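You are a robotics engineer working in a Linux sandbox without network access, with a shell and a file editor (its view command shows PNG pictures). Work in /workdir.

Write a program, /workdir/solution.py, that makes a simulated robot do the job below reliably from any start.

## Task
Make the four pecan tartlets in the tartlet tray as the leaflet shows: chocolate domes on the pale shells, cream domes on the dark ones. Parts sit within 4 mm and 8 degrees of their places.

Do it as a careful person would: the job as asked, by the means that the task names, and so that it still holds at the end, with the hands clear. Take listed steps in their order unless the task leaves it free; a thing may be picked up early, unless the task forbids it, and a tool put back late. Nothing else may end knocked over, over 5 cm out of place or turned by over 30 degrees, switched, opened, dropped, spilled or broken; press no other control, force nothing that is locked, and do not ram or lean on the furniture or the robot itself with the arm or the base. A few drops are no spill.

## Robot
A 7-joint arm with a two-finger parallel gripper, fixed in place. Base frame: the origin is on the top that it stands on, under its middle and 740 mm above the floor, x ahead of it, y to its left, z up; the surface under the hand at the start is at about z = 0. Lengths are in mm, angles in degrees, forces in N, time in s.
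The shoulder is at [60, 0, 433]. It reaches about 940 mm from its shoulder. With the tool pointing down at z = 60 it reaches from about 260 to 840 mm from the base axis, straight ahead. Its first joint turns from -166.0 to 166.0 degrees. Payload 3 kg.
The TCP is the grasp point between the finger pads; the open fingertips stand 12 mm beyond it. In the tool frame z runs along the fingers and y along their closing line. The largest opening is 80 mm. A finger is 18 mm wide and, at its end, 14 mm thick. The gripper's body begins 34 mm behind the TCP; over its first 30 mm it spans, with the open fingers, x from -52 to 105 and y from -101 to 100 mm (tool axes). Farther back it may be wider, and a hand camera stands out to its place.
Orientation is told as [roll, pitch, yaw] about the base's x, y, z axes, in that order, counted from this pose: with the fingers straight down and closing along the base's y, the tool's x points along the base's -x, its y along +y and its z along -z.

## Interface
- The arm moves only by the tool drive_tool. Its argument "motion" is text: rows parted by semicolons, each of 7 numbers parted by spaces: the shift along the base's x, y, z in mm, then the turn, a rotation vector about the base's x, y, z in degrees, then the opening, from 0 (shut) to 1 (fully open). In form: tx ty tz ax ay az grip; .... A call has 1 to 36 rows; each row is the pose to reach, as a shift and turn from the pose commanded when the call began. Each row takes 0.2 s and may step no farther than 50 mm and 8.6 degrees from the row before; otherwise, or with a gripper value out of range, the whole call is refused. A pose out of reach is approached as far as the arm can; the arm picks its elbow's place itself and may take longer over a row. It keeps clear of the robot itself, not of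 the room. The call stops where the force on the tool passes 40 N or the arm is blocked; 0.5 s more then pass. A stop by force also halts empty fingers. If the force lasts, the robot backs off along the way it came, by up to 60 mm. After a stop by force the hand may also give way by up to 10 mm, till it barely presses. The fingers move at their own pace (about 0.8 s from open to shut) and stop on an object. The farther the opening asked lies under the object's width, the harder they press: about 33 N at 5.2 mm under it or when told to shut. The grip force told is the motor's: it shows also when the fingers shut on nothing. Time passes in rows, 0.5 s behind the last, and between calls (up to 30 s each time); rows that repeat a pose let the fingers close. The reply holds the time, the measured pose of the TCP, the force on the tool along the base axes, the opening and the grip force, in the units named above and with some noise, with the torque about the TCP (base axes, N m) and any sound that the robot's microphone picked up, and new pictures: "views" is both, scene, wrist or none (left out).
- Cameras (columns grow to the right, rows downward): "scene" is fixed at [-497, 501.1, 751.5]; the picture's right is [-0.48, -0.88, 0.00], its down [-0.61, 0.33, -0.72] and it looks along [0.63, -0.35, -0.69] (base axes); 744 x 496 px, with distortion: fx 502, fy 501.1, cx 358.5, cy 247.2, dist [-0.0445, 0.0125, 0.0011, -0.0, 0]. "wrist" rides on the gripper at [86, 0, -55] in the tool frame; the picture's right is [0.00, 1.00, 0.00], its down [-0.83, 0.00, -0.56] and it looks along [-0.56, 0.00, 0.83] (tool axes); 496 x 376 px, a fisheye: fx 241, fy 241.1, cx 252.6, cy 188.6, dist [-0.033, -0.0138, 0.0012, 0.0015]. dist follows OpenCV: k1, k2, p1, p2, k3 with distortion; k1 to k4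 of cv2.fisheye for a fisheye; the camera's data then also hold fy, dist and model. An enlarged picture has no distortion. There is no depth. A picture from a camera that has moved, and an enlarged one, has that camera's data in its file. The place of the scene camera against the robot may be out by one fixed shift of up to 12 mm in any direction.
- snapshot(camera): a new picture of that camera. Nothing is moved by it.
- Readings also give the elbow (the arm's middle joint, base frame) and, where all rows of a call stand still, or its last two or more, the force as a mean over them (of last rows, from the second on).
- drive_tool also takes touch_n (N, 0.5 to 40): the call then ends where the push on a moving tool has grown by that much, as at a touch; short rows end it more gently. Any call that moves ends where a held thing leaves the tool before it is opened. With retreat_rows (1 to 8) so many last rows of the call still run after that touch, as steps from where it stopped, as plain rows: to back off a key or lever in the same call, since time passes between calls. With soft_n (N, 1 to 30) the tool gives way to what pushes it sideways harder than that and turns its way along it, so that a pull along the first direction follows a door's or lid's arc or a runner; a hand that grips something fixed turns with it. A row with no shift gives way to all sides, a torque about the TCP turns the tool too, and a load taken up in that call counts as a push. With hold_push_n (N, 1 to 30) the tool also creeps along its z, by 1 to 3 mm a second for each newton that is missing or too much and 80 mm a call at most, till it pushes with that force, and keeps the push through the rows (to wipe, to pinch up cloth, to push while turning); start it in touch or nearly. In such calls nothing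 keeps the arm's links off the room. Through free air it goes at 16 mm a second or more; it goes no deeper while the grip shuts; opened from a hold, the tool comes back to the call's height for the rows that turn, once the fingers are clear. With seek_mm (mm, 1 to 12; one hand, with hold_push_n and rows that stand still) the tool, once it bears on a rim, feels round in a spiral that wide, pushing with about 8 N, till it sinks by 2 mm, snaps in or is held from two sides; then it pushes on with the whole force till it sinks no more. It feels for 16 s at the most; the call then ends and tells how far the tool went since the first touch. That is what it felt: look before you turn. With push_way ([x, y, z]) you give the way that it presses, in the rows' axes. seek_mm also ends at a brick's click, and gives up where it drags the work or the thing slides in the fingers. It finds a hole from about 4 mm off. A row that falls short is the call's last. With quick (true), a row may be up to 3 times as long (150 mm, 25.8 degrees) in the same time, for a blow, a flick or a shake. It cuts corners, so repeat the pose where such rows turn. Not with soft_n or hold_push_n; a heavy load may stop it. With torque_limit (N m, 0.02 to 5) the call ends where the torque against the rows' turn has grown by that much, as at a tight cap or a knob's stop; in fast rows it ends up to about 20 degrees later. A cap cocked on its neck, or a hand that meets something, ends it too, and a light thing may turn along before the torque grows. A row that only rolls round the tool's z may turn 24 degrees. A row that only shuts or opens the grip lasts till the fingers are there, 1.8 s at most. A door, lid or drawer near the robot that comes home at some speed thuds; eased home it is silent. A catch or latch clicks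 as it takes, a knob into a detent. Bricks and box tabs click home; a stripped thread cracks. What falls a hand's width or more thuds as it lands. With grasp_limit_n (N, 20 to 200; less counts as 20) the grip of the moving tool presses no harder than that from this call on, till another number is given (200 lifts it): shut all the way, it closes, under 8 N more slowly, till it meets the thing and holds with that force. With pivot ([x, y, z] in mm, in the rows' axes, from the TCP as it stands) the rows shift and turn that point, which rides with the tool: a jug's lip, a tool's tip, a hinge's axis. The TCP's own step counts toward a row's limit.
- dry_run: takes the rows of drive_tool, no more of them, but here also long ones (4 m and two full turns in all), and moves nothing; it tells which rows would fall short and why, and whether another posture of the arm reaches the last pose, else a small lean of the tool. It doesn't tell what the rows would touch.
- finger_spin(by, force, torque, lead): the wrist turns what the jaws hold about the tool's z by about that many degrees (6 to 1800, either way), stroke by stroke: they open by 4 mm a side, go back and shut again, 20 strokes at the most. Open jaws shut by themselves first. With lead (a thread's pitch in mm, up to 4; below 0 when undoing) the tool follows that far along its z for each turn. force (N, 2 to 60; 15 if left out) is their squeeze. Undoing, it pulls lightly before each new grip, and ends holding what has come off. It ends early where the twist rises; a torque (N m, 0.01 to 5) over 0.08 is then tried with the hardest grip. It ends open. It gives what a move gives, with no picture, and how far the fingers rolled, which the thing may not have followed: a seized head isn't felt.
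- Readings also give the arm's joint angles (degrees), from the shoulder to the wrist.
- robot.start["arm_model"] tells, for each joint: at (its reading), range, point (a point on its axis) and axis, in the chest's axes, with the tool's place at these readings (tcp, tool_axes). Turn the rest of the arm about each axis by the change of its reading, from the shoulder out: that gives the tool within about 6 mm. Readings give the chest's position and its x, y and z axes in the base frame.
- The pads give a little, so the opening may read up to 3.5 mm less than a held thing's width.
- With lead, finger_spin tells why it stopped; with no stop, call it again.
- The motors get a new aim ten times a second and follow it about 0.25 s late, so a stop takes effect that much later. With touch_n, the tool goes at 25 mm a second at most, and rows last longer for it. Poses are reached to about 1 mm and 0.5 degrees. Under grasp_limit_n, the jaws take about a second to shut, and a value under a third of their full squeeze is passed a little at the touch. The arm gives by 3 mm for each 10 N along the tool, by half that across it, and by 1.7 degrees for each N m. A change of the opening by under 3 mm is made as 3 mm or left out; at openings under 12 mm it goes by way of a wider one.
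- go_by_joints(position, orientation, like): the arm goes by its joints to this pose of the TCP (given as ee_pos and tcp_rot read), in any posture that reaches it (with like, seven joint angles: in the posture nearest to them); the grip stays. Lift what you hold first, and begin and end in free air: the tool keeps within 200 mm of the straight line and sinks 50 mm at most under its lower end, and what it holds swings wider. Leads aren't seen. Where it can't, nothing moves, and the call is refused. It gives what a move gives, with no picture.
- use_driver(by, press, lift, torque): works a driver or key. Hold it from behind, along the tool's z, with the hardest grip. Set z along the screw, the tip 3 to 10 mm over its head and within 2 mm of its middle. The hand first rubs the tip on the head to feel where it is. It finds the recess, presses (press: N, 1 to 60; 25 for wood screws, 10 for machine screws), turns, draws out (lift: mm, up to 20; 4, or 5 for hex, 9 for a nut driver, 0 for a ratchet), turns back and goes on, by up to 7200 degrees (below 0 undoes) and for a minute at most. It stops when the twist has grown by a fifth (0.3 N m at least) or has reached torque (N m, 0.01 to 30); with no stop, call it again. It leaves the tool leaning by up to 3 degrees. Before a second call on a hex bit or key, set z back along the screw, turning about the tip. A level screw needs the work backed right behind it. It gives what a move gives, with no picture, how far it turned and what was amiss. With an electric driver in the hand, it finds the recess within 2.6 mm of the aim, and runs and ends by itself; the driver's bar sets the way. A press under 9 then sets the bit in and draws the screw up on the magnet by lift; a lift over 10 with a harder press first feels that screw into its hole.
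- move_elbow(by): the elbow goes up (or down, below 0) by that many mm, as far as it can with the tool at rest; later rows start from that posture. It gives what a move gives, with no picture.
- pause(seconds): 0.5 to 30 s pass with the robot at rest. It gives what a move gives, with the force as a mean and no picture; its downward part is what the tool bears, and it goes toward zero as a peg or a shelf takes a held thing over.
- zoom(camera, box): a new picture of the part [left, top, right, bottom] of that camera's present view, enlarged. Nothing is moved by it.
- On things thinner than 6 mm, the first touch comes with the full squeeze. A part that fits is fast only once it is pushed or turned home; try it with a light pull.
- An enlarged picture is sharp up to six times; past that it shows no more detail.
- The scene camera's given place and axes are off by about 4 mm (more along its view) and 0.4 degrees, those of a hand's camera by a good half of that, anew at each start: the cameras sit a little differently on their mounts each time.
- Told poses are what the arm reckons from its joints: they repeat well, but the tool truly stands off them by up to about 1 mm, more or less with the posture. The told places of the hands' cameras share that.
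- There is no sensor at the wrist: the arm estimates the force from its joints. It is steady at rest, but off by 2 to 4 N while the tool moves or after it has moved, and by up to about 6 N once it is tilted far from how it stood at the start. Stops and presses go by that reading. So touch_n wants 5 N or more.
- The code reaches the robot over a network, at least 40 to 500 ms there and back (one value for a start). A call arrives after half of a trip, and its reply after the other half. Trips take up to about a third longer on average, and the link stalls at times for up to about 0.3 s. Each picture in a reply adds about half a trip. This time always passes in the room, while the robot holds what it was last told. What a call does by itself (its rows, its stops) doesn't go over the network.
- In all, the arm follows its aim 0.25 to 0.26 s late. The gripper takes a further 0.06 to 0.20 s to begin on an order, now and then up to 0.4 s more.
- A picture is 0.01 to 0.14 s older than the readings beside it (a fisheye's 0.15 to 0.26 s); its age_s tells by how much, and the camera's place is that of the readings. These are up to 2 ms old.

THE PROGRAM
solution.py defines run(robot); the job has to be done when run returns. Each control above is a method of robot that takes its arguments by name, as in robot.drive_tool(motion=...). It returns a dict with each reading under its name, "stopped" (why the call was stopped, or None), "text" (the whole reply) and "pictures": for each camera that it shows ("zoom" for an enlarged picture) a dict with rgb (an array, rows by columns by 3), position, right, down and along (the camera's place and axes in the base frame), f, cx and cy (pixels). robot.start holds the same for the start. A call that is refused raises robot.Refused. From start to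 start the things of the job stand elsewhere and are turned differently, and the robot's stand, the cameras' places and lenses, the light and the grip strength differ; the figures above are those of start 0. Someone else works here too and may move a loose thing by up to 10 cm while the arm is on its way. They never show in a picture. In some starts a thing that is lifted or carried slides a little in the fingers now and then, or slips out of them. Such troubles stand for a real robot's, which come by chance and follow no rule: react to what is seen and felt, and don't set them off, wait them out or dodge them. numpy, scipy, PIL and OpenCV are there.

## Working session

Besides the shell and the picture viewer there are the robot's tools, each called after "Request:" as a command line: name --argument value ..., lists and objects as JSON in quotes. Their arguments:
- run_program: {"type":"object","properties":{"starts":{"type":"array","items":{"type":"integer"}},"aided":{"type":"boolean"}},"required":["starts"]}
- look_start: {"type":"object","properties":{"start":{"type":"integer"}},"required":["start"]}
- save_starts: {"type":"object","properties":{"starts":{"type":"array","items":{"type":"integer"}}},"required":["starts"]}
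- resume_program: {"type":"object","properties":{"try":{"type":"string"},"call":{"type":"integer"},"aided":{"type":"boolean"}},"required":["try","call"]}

Start 0 reads:
clock: 0.0
ee_pos: [490.2, 67.9, 306.4]
tcp_rot: [0.0, -0.1, -0.1]
wrist_force: [0.0, 0.0, 0.0]
ft_torque: [0.0, 0.0, 0.0]
gripper_width: 80.1
grip_force: 0.0
joint angles: [6.2, -7.7, 2.8, 148.2, 0.6, 39.4, 8.6]
elbow: [99.0, 8.1, 757.1]
chest position: [0.0, -0.1, 432.9]
chest axes: [[1.0, -0.0002, 0.0], [0.0002, 1.0, 0.0], [0.0, 0.0, 1.0]]
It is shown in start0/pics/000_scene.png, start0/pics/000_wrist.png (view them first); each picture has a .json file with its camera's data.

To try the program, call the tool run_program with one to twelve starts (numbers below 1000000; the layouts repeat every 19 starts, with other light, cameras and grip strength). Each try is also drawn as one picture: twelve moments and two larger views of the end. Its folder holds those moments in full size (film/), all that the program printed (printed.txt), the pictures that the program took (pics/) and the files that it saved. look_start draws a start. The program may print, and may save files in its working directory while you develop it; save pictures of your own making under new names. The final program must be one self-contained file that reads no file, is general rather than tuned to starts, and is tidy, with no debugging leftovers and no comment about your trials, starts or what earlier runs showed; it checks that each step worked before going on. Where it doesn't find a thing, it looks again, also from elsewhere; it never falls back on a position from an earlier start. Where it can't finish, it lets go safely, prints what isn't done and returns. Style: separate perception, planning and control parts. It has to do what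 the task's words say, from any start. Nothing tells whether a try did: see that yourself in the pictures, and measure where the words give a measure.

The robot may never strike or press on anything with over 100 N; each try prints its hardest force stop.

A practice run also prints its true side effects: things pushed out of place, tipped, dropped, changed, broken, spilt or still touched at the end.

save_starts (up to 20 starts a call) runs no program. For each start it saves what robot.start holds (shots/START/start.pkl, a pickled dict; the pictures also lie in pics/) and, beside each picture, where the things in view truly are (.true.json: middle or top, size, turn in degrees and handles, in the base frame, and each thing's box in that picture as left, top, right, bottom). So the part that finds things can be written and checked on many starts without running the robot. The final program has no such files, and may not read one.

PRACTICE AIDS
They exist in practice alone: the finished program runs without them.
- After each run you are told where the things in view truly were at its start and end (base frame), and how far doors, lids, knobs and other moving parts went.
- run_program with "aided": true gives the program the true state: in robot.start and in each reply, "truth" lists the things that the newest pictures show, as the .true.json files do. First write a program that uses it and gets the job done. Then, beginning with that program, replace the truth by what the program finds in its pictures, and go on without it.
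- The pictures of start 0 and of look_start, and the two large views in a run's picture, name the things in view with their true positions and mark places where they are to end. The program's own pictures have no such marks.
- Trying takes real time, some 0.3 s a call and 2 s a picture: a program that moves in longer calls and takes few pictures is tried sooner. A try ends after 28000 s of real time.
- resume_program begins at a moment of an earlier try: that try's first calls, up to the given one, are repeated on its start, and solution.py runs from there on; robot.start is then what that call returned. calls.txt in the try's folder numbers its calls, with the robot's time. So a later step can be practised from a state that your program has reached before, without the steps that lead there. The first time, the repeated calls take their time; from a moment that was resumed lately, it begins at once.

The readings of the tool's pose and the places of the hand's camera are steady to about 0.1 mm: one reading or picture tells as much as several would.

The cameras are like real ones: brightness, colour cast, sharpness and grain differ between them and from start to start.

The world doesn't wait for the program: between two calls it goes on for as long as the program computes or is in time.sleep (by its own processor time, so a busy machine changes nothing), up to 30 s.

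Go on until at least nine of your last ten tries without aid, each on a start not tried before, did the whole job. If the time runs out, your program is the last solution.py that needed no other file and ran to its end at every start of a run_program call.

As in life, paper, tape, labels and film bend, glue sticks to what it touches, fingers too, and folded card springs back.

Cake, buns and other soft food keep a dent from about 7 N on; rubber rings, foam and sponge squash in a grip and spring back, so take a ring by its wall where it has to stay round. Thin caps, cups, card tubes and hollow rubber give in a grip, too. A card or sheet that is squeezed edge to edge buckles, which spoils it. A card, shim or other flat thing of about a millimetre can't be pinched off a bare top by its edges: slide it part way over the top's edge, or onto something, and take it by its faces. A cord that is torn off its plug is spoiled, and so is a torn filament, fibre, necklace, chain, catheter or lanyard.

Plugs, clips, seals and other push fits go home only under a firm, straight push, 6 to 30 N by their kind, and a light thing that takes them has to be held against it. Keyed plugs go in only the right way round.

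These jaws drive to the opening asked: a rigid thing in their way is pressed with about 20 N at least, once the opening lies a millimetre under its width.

```bash
cd /workdir && ls -laR . | head -50 && cat start0/pics/*.json && nproc && free -g && python3 -c "import cv2, numpy, scipy; print(cv2.__version__, numpy.__version__, scipy.__version__)"
```

```text
.:
total 16
drwxr-xr-x  4 agent agent 4096 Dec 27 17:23 .
drwxr-xr-x 22 root  root  4096 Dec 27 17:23 ..
drwxr-xr-x  2 agent agent 4096 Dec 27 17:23 pics
drwxr-xr-x  3 agent agent 4096 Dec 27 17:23 start0

./pics:
total 8
drwxr-xr-x 2 agent agent 4096 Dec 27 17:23 .
drwxr-xr-x 4 agent agent 4096 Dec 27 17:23 ..

./start0:
total 12
drwxr-xr-x 3 agent agent 4096 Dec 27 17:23 .
drwxr-xr-x 4 agent agent 4096 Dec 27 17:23 ..
drwxr-xr-x 2 agent agent 4096 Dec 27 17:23 pics

./start0/pics:
total 764
drwxr-xr-x 2 agent agent   4096 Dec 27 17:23 .
drwxr-xr-x 3 agent agent   4096 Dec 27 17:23 ..
-rw-r--r-- 1 agent agent    273 Jan  1  1970 000_scene.json
-rw-r--r-- 1 agent agent 469423 Jan  1  1970 000_scene.png
-rw-r--r-- 1 agent agent    266 Jan  1  1970 000_wrist.json
-rw-r--r-- 1 agent agent 292855 Jan  1  1970 000_wrist.png
{"position": [-497.0, 501.1, 751.5], "right": [-0.4833, -0.8755, 0.0], "down": [-0.6065, 0.3348, -0.7211], "along": [0.6313, -0.3485, -0.6928], "f": 502.0, "cx": 358.5, "cy": 247.2, "fy": 501.1, "dist": [-0.0445, 0.0125, 0.0011, -0.0, 0], "model": "radial", "age_s": 0.108}{"position": [404.8, 67.8, 360.8], "right": [0.0006, 1.0, 0.002], "down": [0.8267, -0.0016, 0.5627], "along": [0.5627, 0.0012, -0.8267], "f": 241.0, "cx": 252.6, "cy": 188.6, "fy": 241.1, "dist": [-0.033, -0.0138, 0.0012, 0.0015], "model": "fisheye", "age_s": 0.183}2
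               total        used        free      shared  buff/cache   available
Mem:               3           0           3           0           0           3
Swap:              0           0           0
4.12.0 2.3.5 1.16.1
```

View /workdir/start0/pics/000_scene.png

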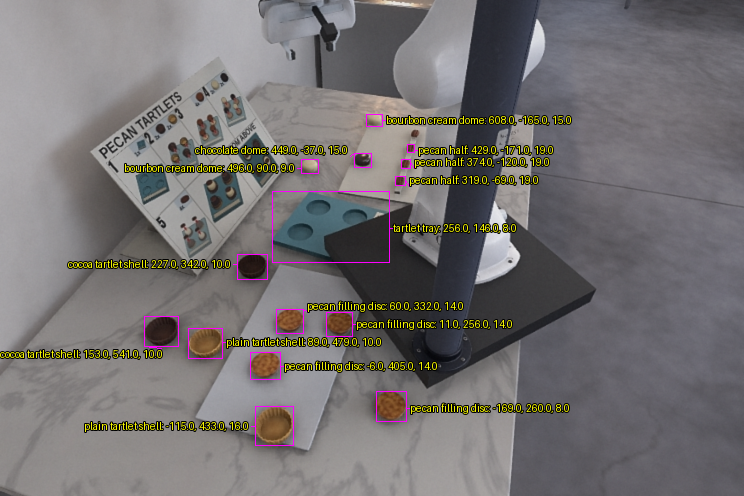

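View /workdir/start0/pics/000_wrist.png

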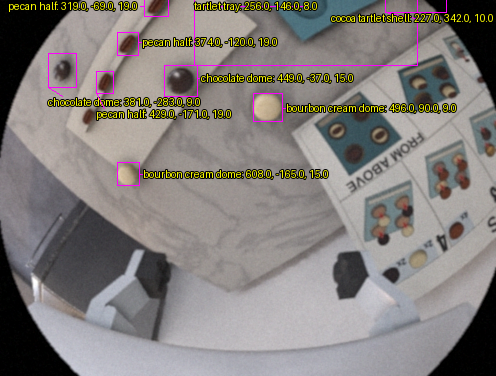

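Request:
save_starts --starts '[0,1,2,3,4,5,6,7,8,9,10,11,12,13,14,15,16,17,18]'

```text
shots/0: start.pkl, pics/000_scene.true.json, pics/000_wrist.true.json
shots/1: start.pkl, pics/000_scene.true.json, pics/000_wrist.true.json
shots/2: start.pkl, pics/000_scene.true.json, pics/000_wrist.true.json
shots/3: start.pkl, pics/000_scene.true.json, pics/000_wrist.true.json
shots/4: start.pkl, pics/000_scene.true.json, pics/000_wrist.true.json
shots/5: start.pkl, pics/000_scene.true.json, pics/000_wrist.true.json
shots/6: start.pkl, pics/000_scene.true.json, pics/000_wrist.true.json
shots/7: start.pkl, pics/000_scene.true.json, pics/000_wrist.true.json
shots/8: start.pkl, pics/000_scene.true.json, pics/000_wrist.true.json
shots/9: start.pkl, pics/000_scene.true.json, pics/000_wrist.true.json
shots/10: start.pkl, pics/000_scene.true.json, pics/000_wrist.true.json
shots/11: start.pkl, pics/000_scene.true.json, pics/000_wrist.true.json
shots/12: start.pkl, pics/000_scene.true.json, pics/000_wrist.true.json
shots/13: start.pkl, pics/000_scene.true.json, pics/000_wrist.true.json
shots/14: start.pkl, pics/000_scene.true.json, pics/000_wrist.true.json
start 15: the simulator could not run this start; take another
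shots/16: start.pkl, pics/000_scene.true.json, pics/000_wrist.true.json
shots/17: start.pkl, pics/000_scene.true.json, pics/000_wrist.true.json
shots/18: start.pkl, pics/000_scene.true.json, pics/000_wrist.true.json
```

Request:
look_start --start 1

```text
clock: 0.0
ee_pos: [510.5, 24.2, 263.1]
tcp_rot: [0.0, 0.0, 0.0]
wrist_force: [0.0, 0.0, 0.0]
ft_torque: [0.0, 0.0, 0.0]
gripper_width: 80.0
grip_force: 0.1
joint angles: [2.5, 0.6, 0.6, 146.6, 0.0, 32.8, 3.0]
elbow: [145.9, 5.0, 748.0]
chest position: [0.1, 0.1, 433.0]
chest axes: [[1.0, 0.0004, 0.0], [-0.0004, 1.0, 0.0], [0.0, 0.0, 1.0]]
pictures: runs/002_start1/pics/000_scene.png, runs/002_start1/pics/000_wrist.png
```

View /workdir/runs/002_start1/pics/000_scene.png

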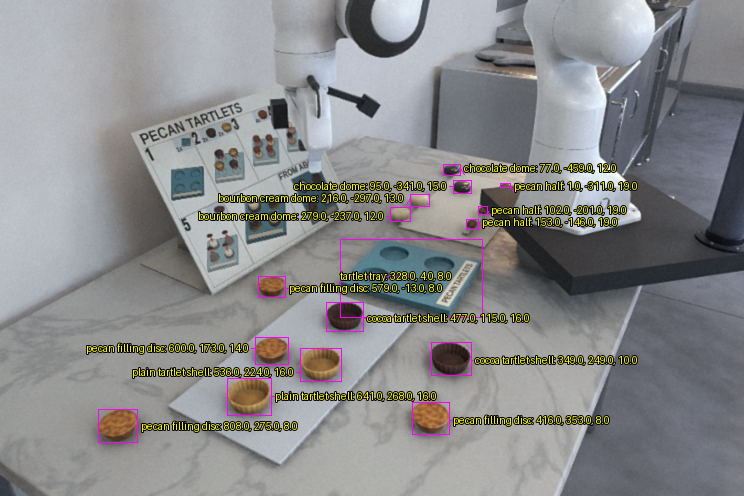

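```bash
cd /workdir && ls -R shots/0 runs && cat shots/0/pics/*.true.json && python3 -c "
import pickle
d=pickle.load(open('shots/0/start.pkl','rb'))
for k,v in d.items():
    if k=='pictures':
        for c,p in v.items():
            print(c,{a:(b if a!='rgb' else b.shape) for a,b in p.items()})
    else: print(k,v)
"
```

```text
runs:
002_start1

runs/002_start1:
pics

runs/002_start1/pics:
000_scene.json
000_scene.png
000_wrist.json
000_wrist.png

shots/0:
pics
start.pkl

shots/0/pics:
000_scene.json
000_scene.png
000_scene.true.json
000_wrist.json
000_wrist.png
000_wrist.true.json
{"time_s": 0.0, "things": [{"name": "tartlet tray", "centre": [256.0, 146.0, 8.0], "size": [180.0, 202.0, 15.0], "yaw": -51.0, "tilt": 0, "foot_top_z": [0.0, 15.0], "box": [272, 191, 389, 262]}, {"name": "plain tartlet shell", "centre": [-115.0, 433.0, 16.0], "size": [57.0, 57.0, 19.0], "yaw": 69.0, "tilt": 0, "foot_top_z": [6.0, 25.0], "box": [255, 406, 293, 445]}, {"name": "pecan filling disc", "centre": [60.0, 332.0, 14.0], "size": [48.0, 48.0, 15.0], "yaw": 178.0, "tilt": 0, "foot_top_z": [6.0, 21.0], "box": [276, 309, 303, 333]}, {"name": "chocolate dome", "centre": [381.0, -283.0, 9.0], "size": [42.0, 42.0, 18.0], "yaw": -136.0, "tilt": 0, "foot_top_z": [0.0, 18.0]}, {"name": "pecan half", "centre": [319.0, -69.0, 19.0], "size": [33.0, 20.0, 10.0], "yaw": -39.0, "tilt": 0, "foot_top_z": [14.0, 24.0], "box": [395, 176, 405, 185]}, {"name": "cocoa tartlet shell", "centre": [153.0, 541.0, 10.0], "size": [57.0, 57.0, 19.0], "yaw": 39.0, "tilt": 0, "foot_top_z": [0.0, 19.0], "box": [144, 316, 178, 346]}, {"name": "pecan filling disc", "centre": [-6.0, 405.0, 14.0], "size": [48.0, 48.0, 15.0], "yaw": 42.0, "tilt": 0, "foot_top_z": [6.0, 21.0], "box": [250, 352, 280, 379]}, {"name": "bourbon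 cream dome", "centre": [496.0, 90.0, 9.0], "size": [42.0, 42.0, 18.0], "yaw": -2.0, "tilt": 0, "foot_top_z": [0.0, 18.0], "box": [301, 159, 318, 173]}, {"name": "pecan half", "centre": [374.0, -120.0, 19.0], "size": [33.0, 20.0, 10.0], "yaw": -47.0, "tilt": 0, "foot_top_z": [14.0, 24.0], "box": [401, 159, 410, 168]}, {"name": "cocoa tartlet shell", "centre": [227.0, 342.0, 10.0], "size": [57.0, 57.0, 19.0], "yaw": 117.0, "tilt": 0, "foot_top_z": [0.0, 19.0], "box": [237, 254, 267, 279]}, {"name": "pecan filling disc", "centre": [-169.0, 260.0, 8.0], "size": [48.0, 48.0, 15.0], "yaw": 96.0, "tilt": 0, "foot_top_z": [0.0, 15.0], "box": [376, 391, 406, 421]}, {"name": "bourbon cream dome", "centre": [608.0, -165.0, 15.0], "size": [42.0, 42.0, 18.0], "yaw": 64.0, "tilt": 0, "foot_top_z": [6.0, 24.0], "box": [366, 114, 382, 126]}, {"name": "pecan half", "centre": [429.0, -171.0, 19.0], "size": [33.0, 20.0, 10.0], "yaw": -39.0, "tilt": 0, "foot_top_z": [14.0, 24.0], "box": [407, 144, 414, 152]}, {"name": "plain tartlet shell", "centre": [89.0, 479.0, 10.0], "size": [57.0, 57.0, 19.0], "yaw": 74.0, "tilt": 0, "foot_top_z": [0.0, 19.0], "box": [188, 328, 222, 358]}, {"name": "pecan filling disc", "centre": [11.0, 256.0, 14.0], "size": [48.0, 48.0, 15.0], "yaw": 111.0, "tilt": 0, "foot_top_z": [6.0, 21.0], "box": [326, 312, 352, 336]}, {"name": "chocolate dome", "centre": [449.0, -37.0, 15.0], "size": [42.0, 42.0, 18.0], "yaw": -144.0, "tilt": 0, "foot_top_z": [6.0, 24.0], "box": [354, 153, 371, 167]}]}{"time_s": 0.0, "things": [{"name": "tartlet tray", "centre": [256.0, 146.0, 8.0], "size": [180.0, 202.0, 15.0], "yaw": -51.0, "tilt": 0, "foot_top_z": [0.0, 15.0], "box": [194, -67, 417, 65]}, {"name": "plain tartlet shell", "centre": [-115.0, 433.0, 16.0], "size": [57.0, 57.0, 19.0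], "yaw": 69.0, "tilt": 0, "foot_top_z": [6.0, 25.0]}, {"name": "pecan filling disc", "centre": [60.0, 332.0, 14.0], "size": [48.0, 48.0, 15.0], "yaw": 178.0, "tilt": 0, "foot_top_z": [6.0, 21.0]}, {"name": "chocolate dome", "centre": [381.0, -283.0, 9.0], "size": [42.0, 42.0, 18.0], "yaw": -136.0, "tilt": 0, "foot_top_z": [0.0, 18.0], "box": [48, 53, 76, 87]}, {"name": "pecan half", "centre": [319.0, -69.0, 19.0], "size": [33.0, 20.0, 10.0], "yaw": -39.0, "tilt": 0, "foot_top_z": [14.0, 24.0], "box": [144, -7, 168, 16]}, {"name": "cocoa tartlet shell", "centre": [153.0, 541.0, 10.0], "size": [57.0, 57.0, 19.0], "yaw": 39.0, "tilt": 0, "foot_top_z": [0.0, 19.0]}, {"name": "pecan filling disc", "centre": [-6.0, 405.0, 14.0], "size": [48.0, 48.0, 15.0], "yaw": 42.0, "tilt": 0, "foot_top_z": [6.0, 21.0]}, {"name": "bourbon cream dome", "centre": [496.0, 90.0, 9.0], "size": [42.0, 42.0, 18.0], "yaw": -2.0, "tilt": 0, "foot_top_z": [0.0, 18.0], "box": [253, 93, 282, 121]}, {"name": "pecan half", "centre": [374.0, -120.0, 19.0], "size": [33.0, 20.0, 10.0], "yaw": -47.0, "tilt": 0, "foot_top_z": [14.0, 24.0], "box": [117, 32, 138, 55]}, {"name": "cocoa tartlet shell", "centre": [227.0, 342.0, 10.0], "size": [57.0, 57.0, 19.0], "yaw": 117.0, "tilt": 0, "foot_top_z": [0.0, 19.0], "box": [385, -44, 446, 12]}, {"name": "pecan filling disc", "centre": [-169.0, 260.0, 8.0], "size": [48.0, 48.0, 15.0], "yaw": 96.0, "tilt": 0, "foot_top_z": [0.0, 15.0]}, {"name": "bourbon cream dome", "centre": [608.0, -165.0, 15.0], "size": [42.0, 42.0, 18.0], "yaw": 64.0, "tilt": 0, "foot_top_z": [6.0, 24.0], "box": [117, 162, 139, 185]}, {"name": "pecan half", "centre": [429.0, -171.0, 19.0], "size": [33.0, 20.0, 10.0], "yaw": -39.0, "tilt": 0, "foot_top_z": [14.0, 24.0], "box": [96, 71, 113, 93]},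 {"name": "plain tartlet shell", "centre": [89.0, 479.0, 10.0], "size": [57.0, 57.0, 19.0], "yaw": 74.0, "tilt": 0, "foot_top_z": [0.0, 19.0]}, {"name": "pecan filling disc", "centre": [11.0, 256.0, 14.0], "size": [48.0, 48.0, 15.0], "yaw": 111.0, "tilt": 0, "foot_top_z": [6.0, 21.0]}, {"name": "chocolate dome", "centre": [449.0, -37.0, 15.0], "size": [42.0, 42.0, 18.0], "yaw": -144.0, "tilt": 0, "foot_top_z": [6.0, 24.0], "box": [164, 65, 197, 96]}]}stopped None
text clock: 0.0
ee_pos: [490.2, 67.9, 306.4]
tcp_rot: [0.0, -0.1, -0.1]
wrist_force: [0.0, 0.0, 0.0]
ft_torque: [0.0, 0.0, 0.0]
gripper_width: 80.1
grip_force: 0.0
joint angles: [6.2, -7.7, 2.8, 148.2, 0.6, 39.4, 8.6]
elbow: [99.0, 8.1, 757.1]
chest position: [0.0, -0.1, 432.9]
chest axes: [[1.0, -0.0002, 0.0], [0.0002, 1.0, 0.0], [0.0, 0.0, 1.0]]
clock 0.0
ee_pos [490.2, 67.9, 306.4]
tcp_rot [0.0, -0.1, -0.1]
wrist_force [0.0, 0.0, 0.0]
ft_torque [0.0, 0.0, 0.0]
gripper_width 80.1
grip_force 0.0
joint angles [6.2, -7.7, 2.8, 148.2, 0.6, 39.4, 8.6]
elbow [99.0, 8.1, 757.1]
chest position [0.0, -0.1, 432.9]
chest axes [[1.0, -0.0002, 0.0], [0.0002, 1.0, 0.0], [0.0, 0.0, 1.0]]
scene {'position': array([-497. ,  501.1,  751.5]), 'right': array([-0.4833, -0.8755,  0.    ]), 'down': array([-0.6065,  0.3348, -0.7211]), 'along': array([ 0.6313, -0.3485, -0.6928]), 'f': 502.0, 'cx': 358.5, 'cy': 247.2, 'fy': 501.1, 'dist': array([-0.0445,  0.0125,  0.0011, -0.    ,  0.    ]), 'model': 'radial', 'age_s': 0.108, 'rgb': (496, 744, 3)}
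wrist {'position': array([404.8,  67.8, 360.8]), 'right': array([6.e-04, 1.e+00, 2.e-03]), 'down': array([ 0.8267, -0.0016,  0.5627]), 'along': array([ 0.5627,  0.0012, -0.8267]), 'f': 241.0, 'cx': 252.6, 'cy': 188.6, 'fy': 241.1, 'dist': array([-0.033 , -0.0138,  0.0012,  0.0015]), 'model': 'fisheye', 'age_s': 0.183, 'rgb': (376, 496, 3)}
arm_model {'at': [6.21, -7.69, 2.81, 148.19, 0.61, 39.43, 8.58], 'range': [[-164.0, 164.0], [-99.0, 99.0], [-164.0, 164.0], [6.0, 174.0], [-164.0, 164.0], [-33.0, 179.0], [-209.0, 119.0]], 'point': [[60.0, 0.0, 0.0], [60.0, 0.0, 0.0], [18.0, -4.6, 313.2], [98.7, 8.3, 324.2], [403.1, 54.8, 80.3], [403.1, 54.8, 80.3], [490.2, 67.9, -26.6]], 'axis': [[0.0, 0.0, 1.0], [-0.1082, 0.9941, 0.0], [-0.133, -0.0145, 0.991], [-0.1564, 0.9877, -0.0066], [0.6289, 0.0945, -0.7717], [-0.1482, 0.989, 0.0002], [0.001, 0.0004, -1.0]], 'slides': [False, False, False, False, False, False, False], 'tcp': [490.3, 68.0, -126.6], 'tool_axes': [[-1.0, 0.001, -0.001], [0.001, 1.0, 0.0004], [0.001, 0.0004, -1.0]]}
```

```bash
cd /workdir && mkdir -p dev view && cat > dev/mont.py <<'E'
import pickle,cv2,numpy as np,glob,os
S=[s for s in range(19) if os.path.exists(f'shots/{s}/start.pkl')]
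ims=[];ws=[]
for s in S:
    d=pickle.load(open(f'shots/{s}/start.pkl','rb'))
    im=d['pictures']['scene']['rgb'][:,:,::-1].copy()
    cv2.putText(im,str(s),(10,30),0,1,(0,0,255),2)
    ims.append(im)
    im=d['pictures']['wrist']['rgb'][:,:,::-1].copy()
    cv2.putText(im,str(s),(10,30),0,1,(0,0,255),2)
    ws.append(im)
    p=d['pictures']
    print(s,d['ee_pos'],d['tcp_rot'],d['joint angles'],p['scene']['position'],p['scene']['f'],p['scene']['rgb'].shape,p['wrist']['f'],p['wrist']['rgb'].shape,p['wrist']['position'],p['wrist']['along'],p['wrist']['model'])
for k in range(3):
    a=ims[6*k:6*k+6]
    cv2.imwrite(f'view/m{k}.png',np.vstack([np.hstack(a[i:i+2]) for i in (0,2,4)]))
for k in range(2):
    a=ws[9*k:9*k+9]
    cv2.imwrite(f'view/w{k}.png',np.vstack([np.hstack(a[i:i+3]) for i in (0,3,6)]))
E
python3 dev/mont.py; pip list 2>/dev/null
```

```text
0 [490.2, 67.9, 306.4] [0.0, -0.1, -0.1] [6.2, -7.7, 2.8, 148.2, 0.6, 39.4, 8.6] [-497.   501.1  751.5] 502.0 (496, 744, 3) 241.0 (376, 496, 3) [404.8  67.8 360.8] [ 0.5627  0.0012 -0.8267] fisheye
1 [510.5, 24.2, 263.1] [0.0, 0.0, 0.0] [2.5, 0.6, 0.6, 146.6, 0.0, 32.8, 3.0] [647.9 916.3 592.5] 618.4 (496, 744, 3) 241.0 (376, 496, 3) [424.7  24.5 317.6] [ 5.614e-01  7.000e-04 -8.276e-01] fisheye
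2 [482.0, -54.7, 278.3] [0.0, 0.0, 0.0] [21.6, -6.2, -29.6, 150.9, -5.4, 34.6, -3.5] [-182.4 1012.6  481.6] 565.0 (496, 744, 3) 241.0 (376, 496, 3) [396.3 -54.9 333. ] [ 0.5614 -0.0019 -0.8276] fisheye
3 [471.7, -153.5, 290.0] [0.0, 0.0, 0.0] [-19.1, -4.9, -1.4, 148.0, -0.2, 36.9, -20.3] [  90.1 1093.2  450.5] 542.7 (496, 744, 3) 241.0 (376, 496, 3) [ 385.8 -153.3  344.9] [ 5.627e-01 -2.000e-04 -8.266e-01] fisheye
4 [457.8, 161.3, 289.2] [0.0, 0.0, 0.1] [19.1, -6.4, 3.0, 150.0, 0.6, 36.4, 21.6] [757.8 869.7 513.9] 619.2 (496, 744, 3) 241.0 (376, 496, 3) [372.3 161.  343.6] [ 5.638e-01  3.000e-04 -8.260e-01] fisheye
5 [492.6, 265.4, 270.6] [0.0, 0.0, -0.1] [31.5, 7.6, 0.0, 135.6, 0.0, 36.9, 31.6] [ 149.4 -963.7  541.9] 607.2 (496, 744, 3) 241.0 (376, 496, 3) [407.  265.7 325.1] [ 0.5633 -0.0022 -0.8263] fisheye
6 [381.0, 301.5, 295.2] [0.1, 0.0, -0.1] [40.2, -5.5, 3.1, 147.8, 0.5, 37.6, 42.9] [ -85.8 1077.1  716.6] 594.2 (496, 744, 3) 241.0 (376, 496, 3) [295.1 301.6 349.7] [ 0.5622  0.0017 -0.8271] fisheye
7 [483.8, 34.7, 303.5] [0.0, 0.1, 0.0] [2.5, -8.9, 2.3, 150.1, 0.6, 38.9, 4.3] [ 101.  1053.4  454.5] 612.1 (496, 744, 3) 241.0 (376, 496, 3) [398.5  34.4 358.2] [ 5.617e-01  6.000e-04 -8.273e-01] fisheye
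8 [372.6, 310.3, 264.9] [0.0, 0.0, 0.0] [44.3, -1.2, 0.5, 148.5, 0.0, 32.7, 44.8] [ -61.1 1075.2  583.1] 523.1 (496, 744, 3) 241.0 (376, 496, 3) [287.  310.1 319.6] [ 5.619e-01 -3.000e-04 -8.272e-01] fisheye
9 [379.0, 346.3, 246.7] [0.0, 0.0, 0.0] [46.4, 5.6, 0.9, 143.2, -0.2, 31.2, 47.5] [-240.6 1000.1  569.1] 528.1 (496, 744, 3) 241.0 (376, 496, 3) [292.8 346.4 301.5] [ 5.623e-01  2.000e-04 -8.270e-01] fisheye
10 [228.8, -478.7, 328.9] [0.0, 0.0, 0.0] [-70.2, 1.1, -0.3, 133.6, 0.0, 45.3, -70.5] [1248.7  169.4  355.8] 626.1 (496, 744, 3) 241.0 (376, 496, 3) [ 143.  -478.8  383.4] [ 5.631e-01  3.000e-04 -8.264e-01] fisheye
11 [226.1, 364.9, 257.5] [0.0, 0.0, 0.0] [63.8, -5.9, 1.8, 155.9, 0.3, 30.0, 65.2] [   6.7 -850.6  345.2] 600.4 (496, 744, 3) 241.0 (376, 496, 3) [140.9 364.5 312.2] [ 0.5622  0.0013 -0.827 ] fisheye
12 [231.1, 376.8, 245.6] [0.0, 0.0, 0.0] [64.1, -2.0, 1.5, 153.7, 0.1, 28.3, 65.5] [398.4 643.7 538.5] 350.2 (496, 744, 3) 241.0 (376, 496, 3) [145.3 376.8 300.4] [ 0.5616 -0.0012 -0.8274] fisheye
13 [421.8, -166.1, 279.8] [0.0, 0.0, 0.0] [-23.4, -10.0, -1.3, 155.9, -0.4, 34.1, -24.4] [ 644.7 1349.5  458.4] 658.3 (496, 744, 3) 241.0 (376, 496, 3) [ 335.9 -166.   334.6] [ 0.5625  0.0018 -0.8268] fisheye
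14 [451.0, 310.2, 251.3] [0.0, 0.0, 0.0] [38.1, 8.8, 0.3, 137.6, -0.1, 33.6, 38.5] [ 894.6 1197.8  370.3] 658.3 (496, 744, 3) 241.0 (376, 496, 3) [365.2 310.1 305.7] [ 0.562  -0.0023 -0.8271] fisheye
16 [376.2, 308.7, 277.1] [0.0, 0.0, 0.0] [42.1, -2.8, 2.2, 148.0, 0.2, 34.7, 44.2] [ -75.7 1103.9  600.7] 602.5 (496, 744, 3) 241.0 (376, 496, 3) [290.7 308.8 331.8] [ 0.5636 -0.     -0.826 ] fisheye
17 [293.3, 366.9, 242.7] [0.0, 0.0, 0.0] [57.3, 1.3, 0.2, 150.0, 0.0, 28.7, 57.5] [  54.4 1169.1  384.8] 633.3 (496, 744, 3) 241.0 (376, 496, 3) [208.  367.  297.5] [ 5.615e-01  8.000e-04 -8.275e-01] fisheye
18 [386.3, -247.8, 305.4] [-0.1, -0.1, -0.1] [-37.2, -11.8, 0.0, 152.9, -0.1, 38.8, -37.0] [930.5 802.4 496.9] 526.9 (496, 744, 3) 241.0 (376, 496, 3) [ 300.7 -247.7  359.7] [ 0.5643 -0.002  -0.8256] fisheye
```

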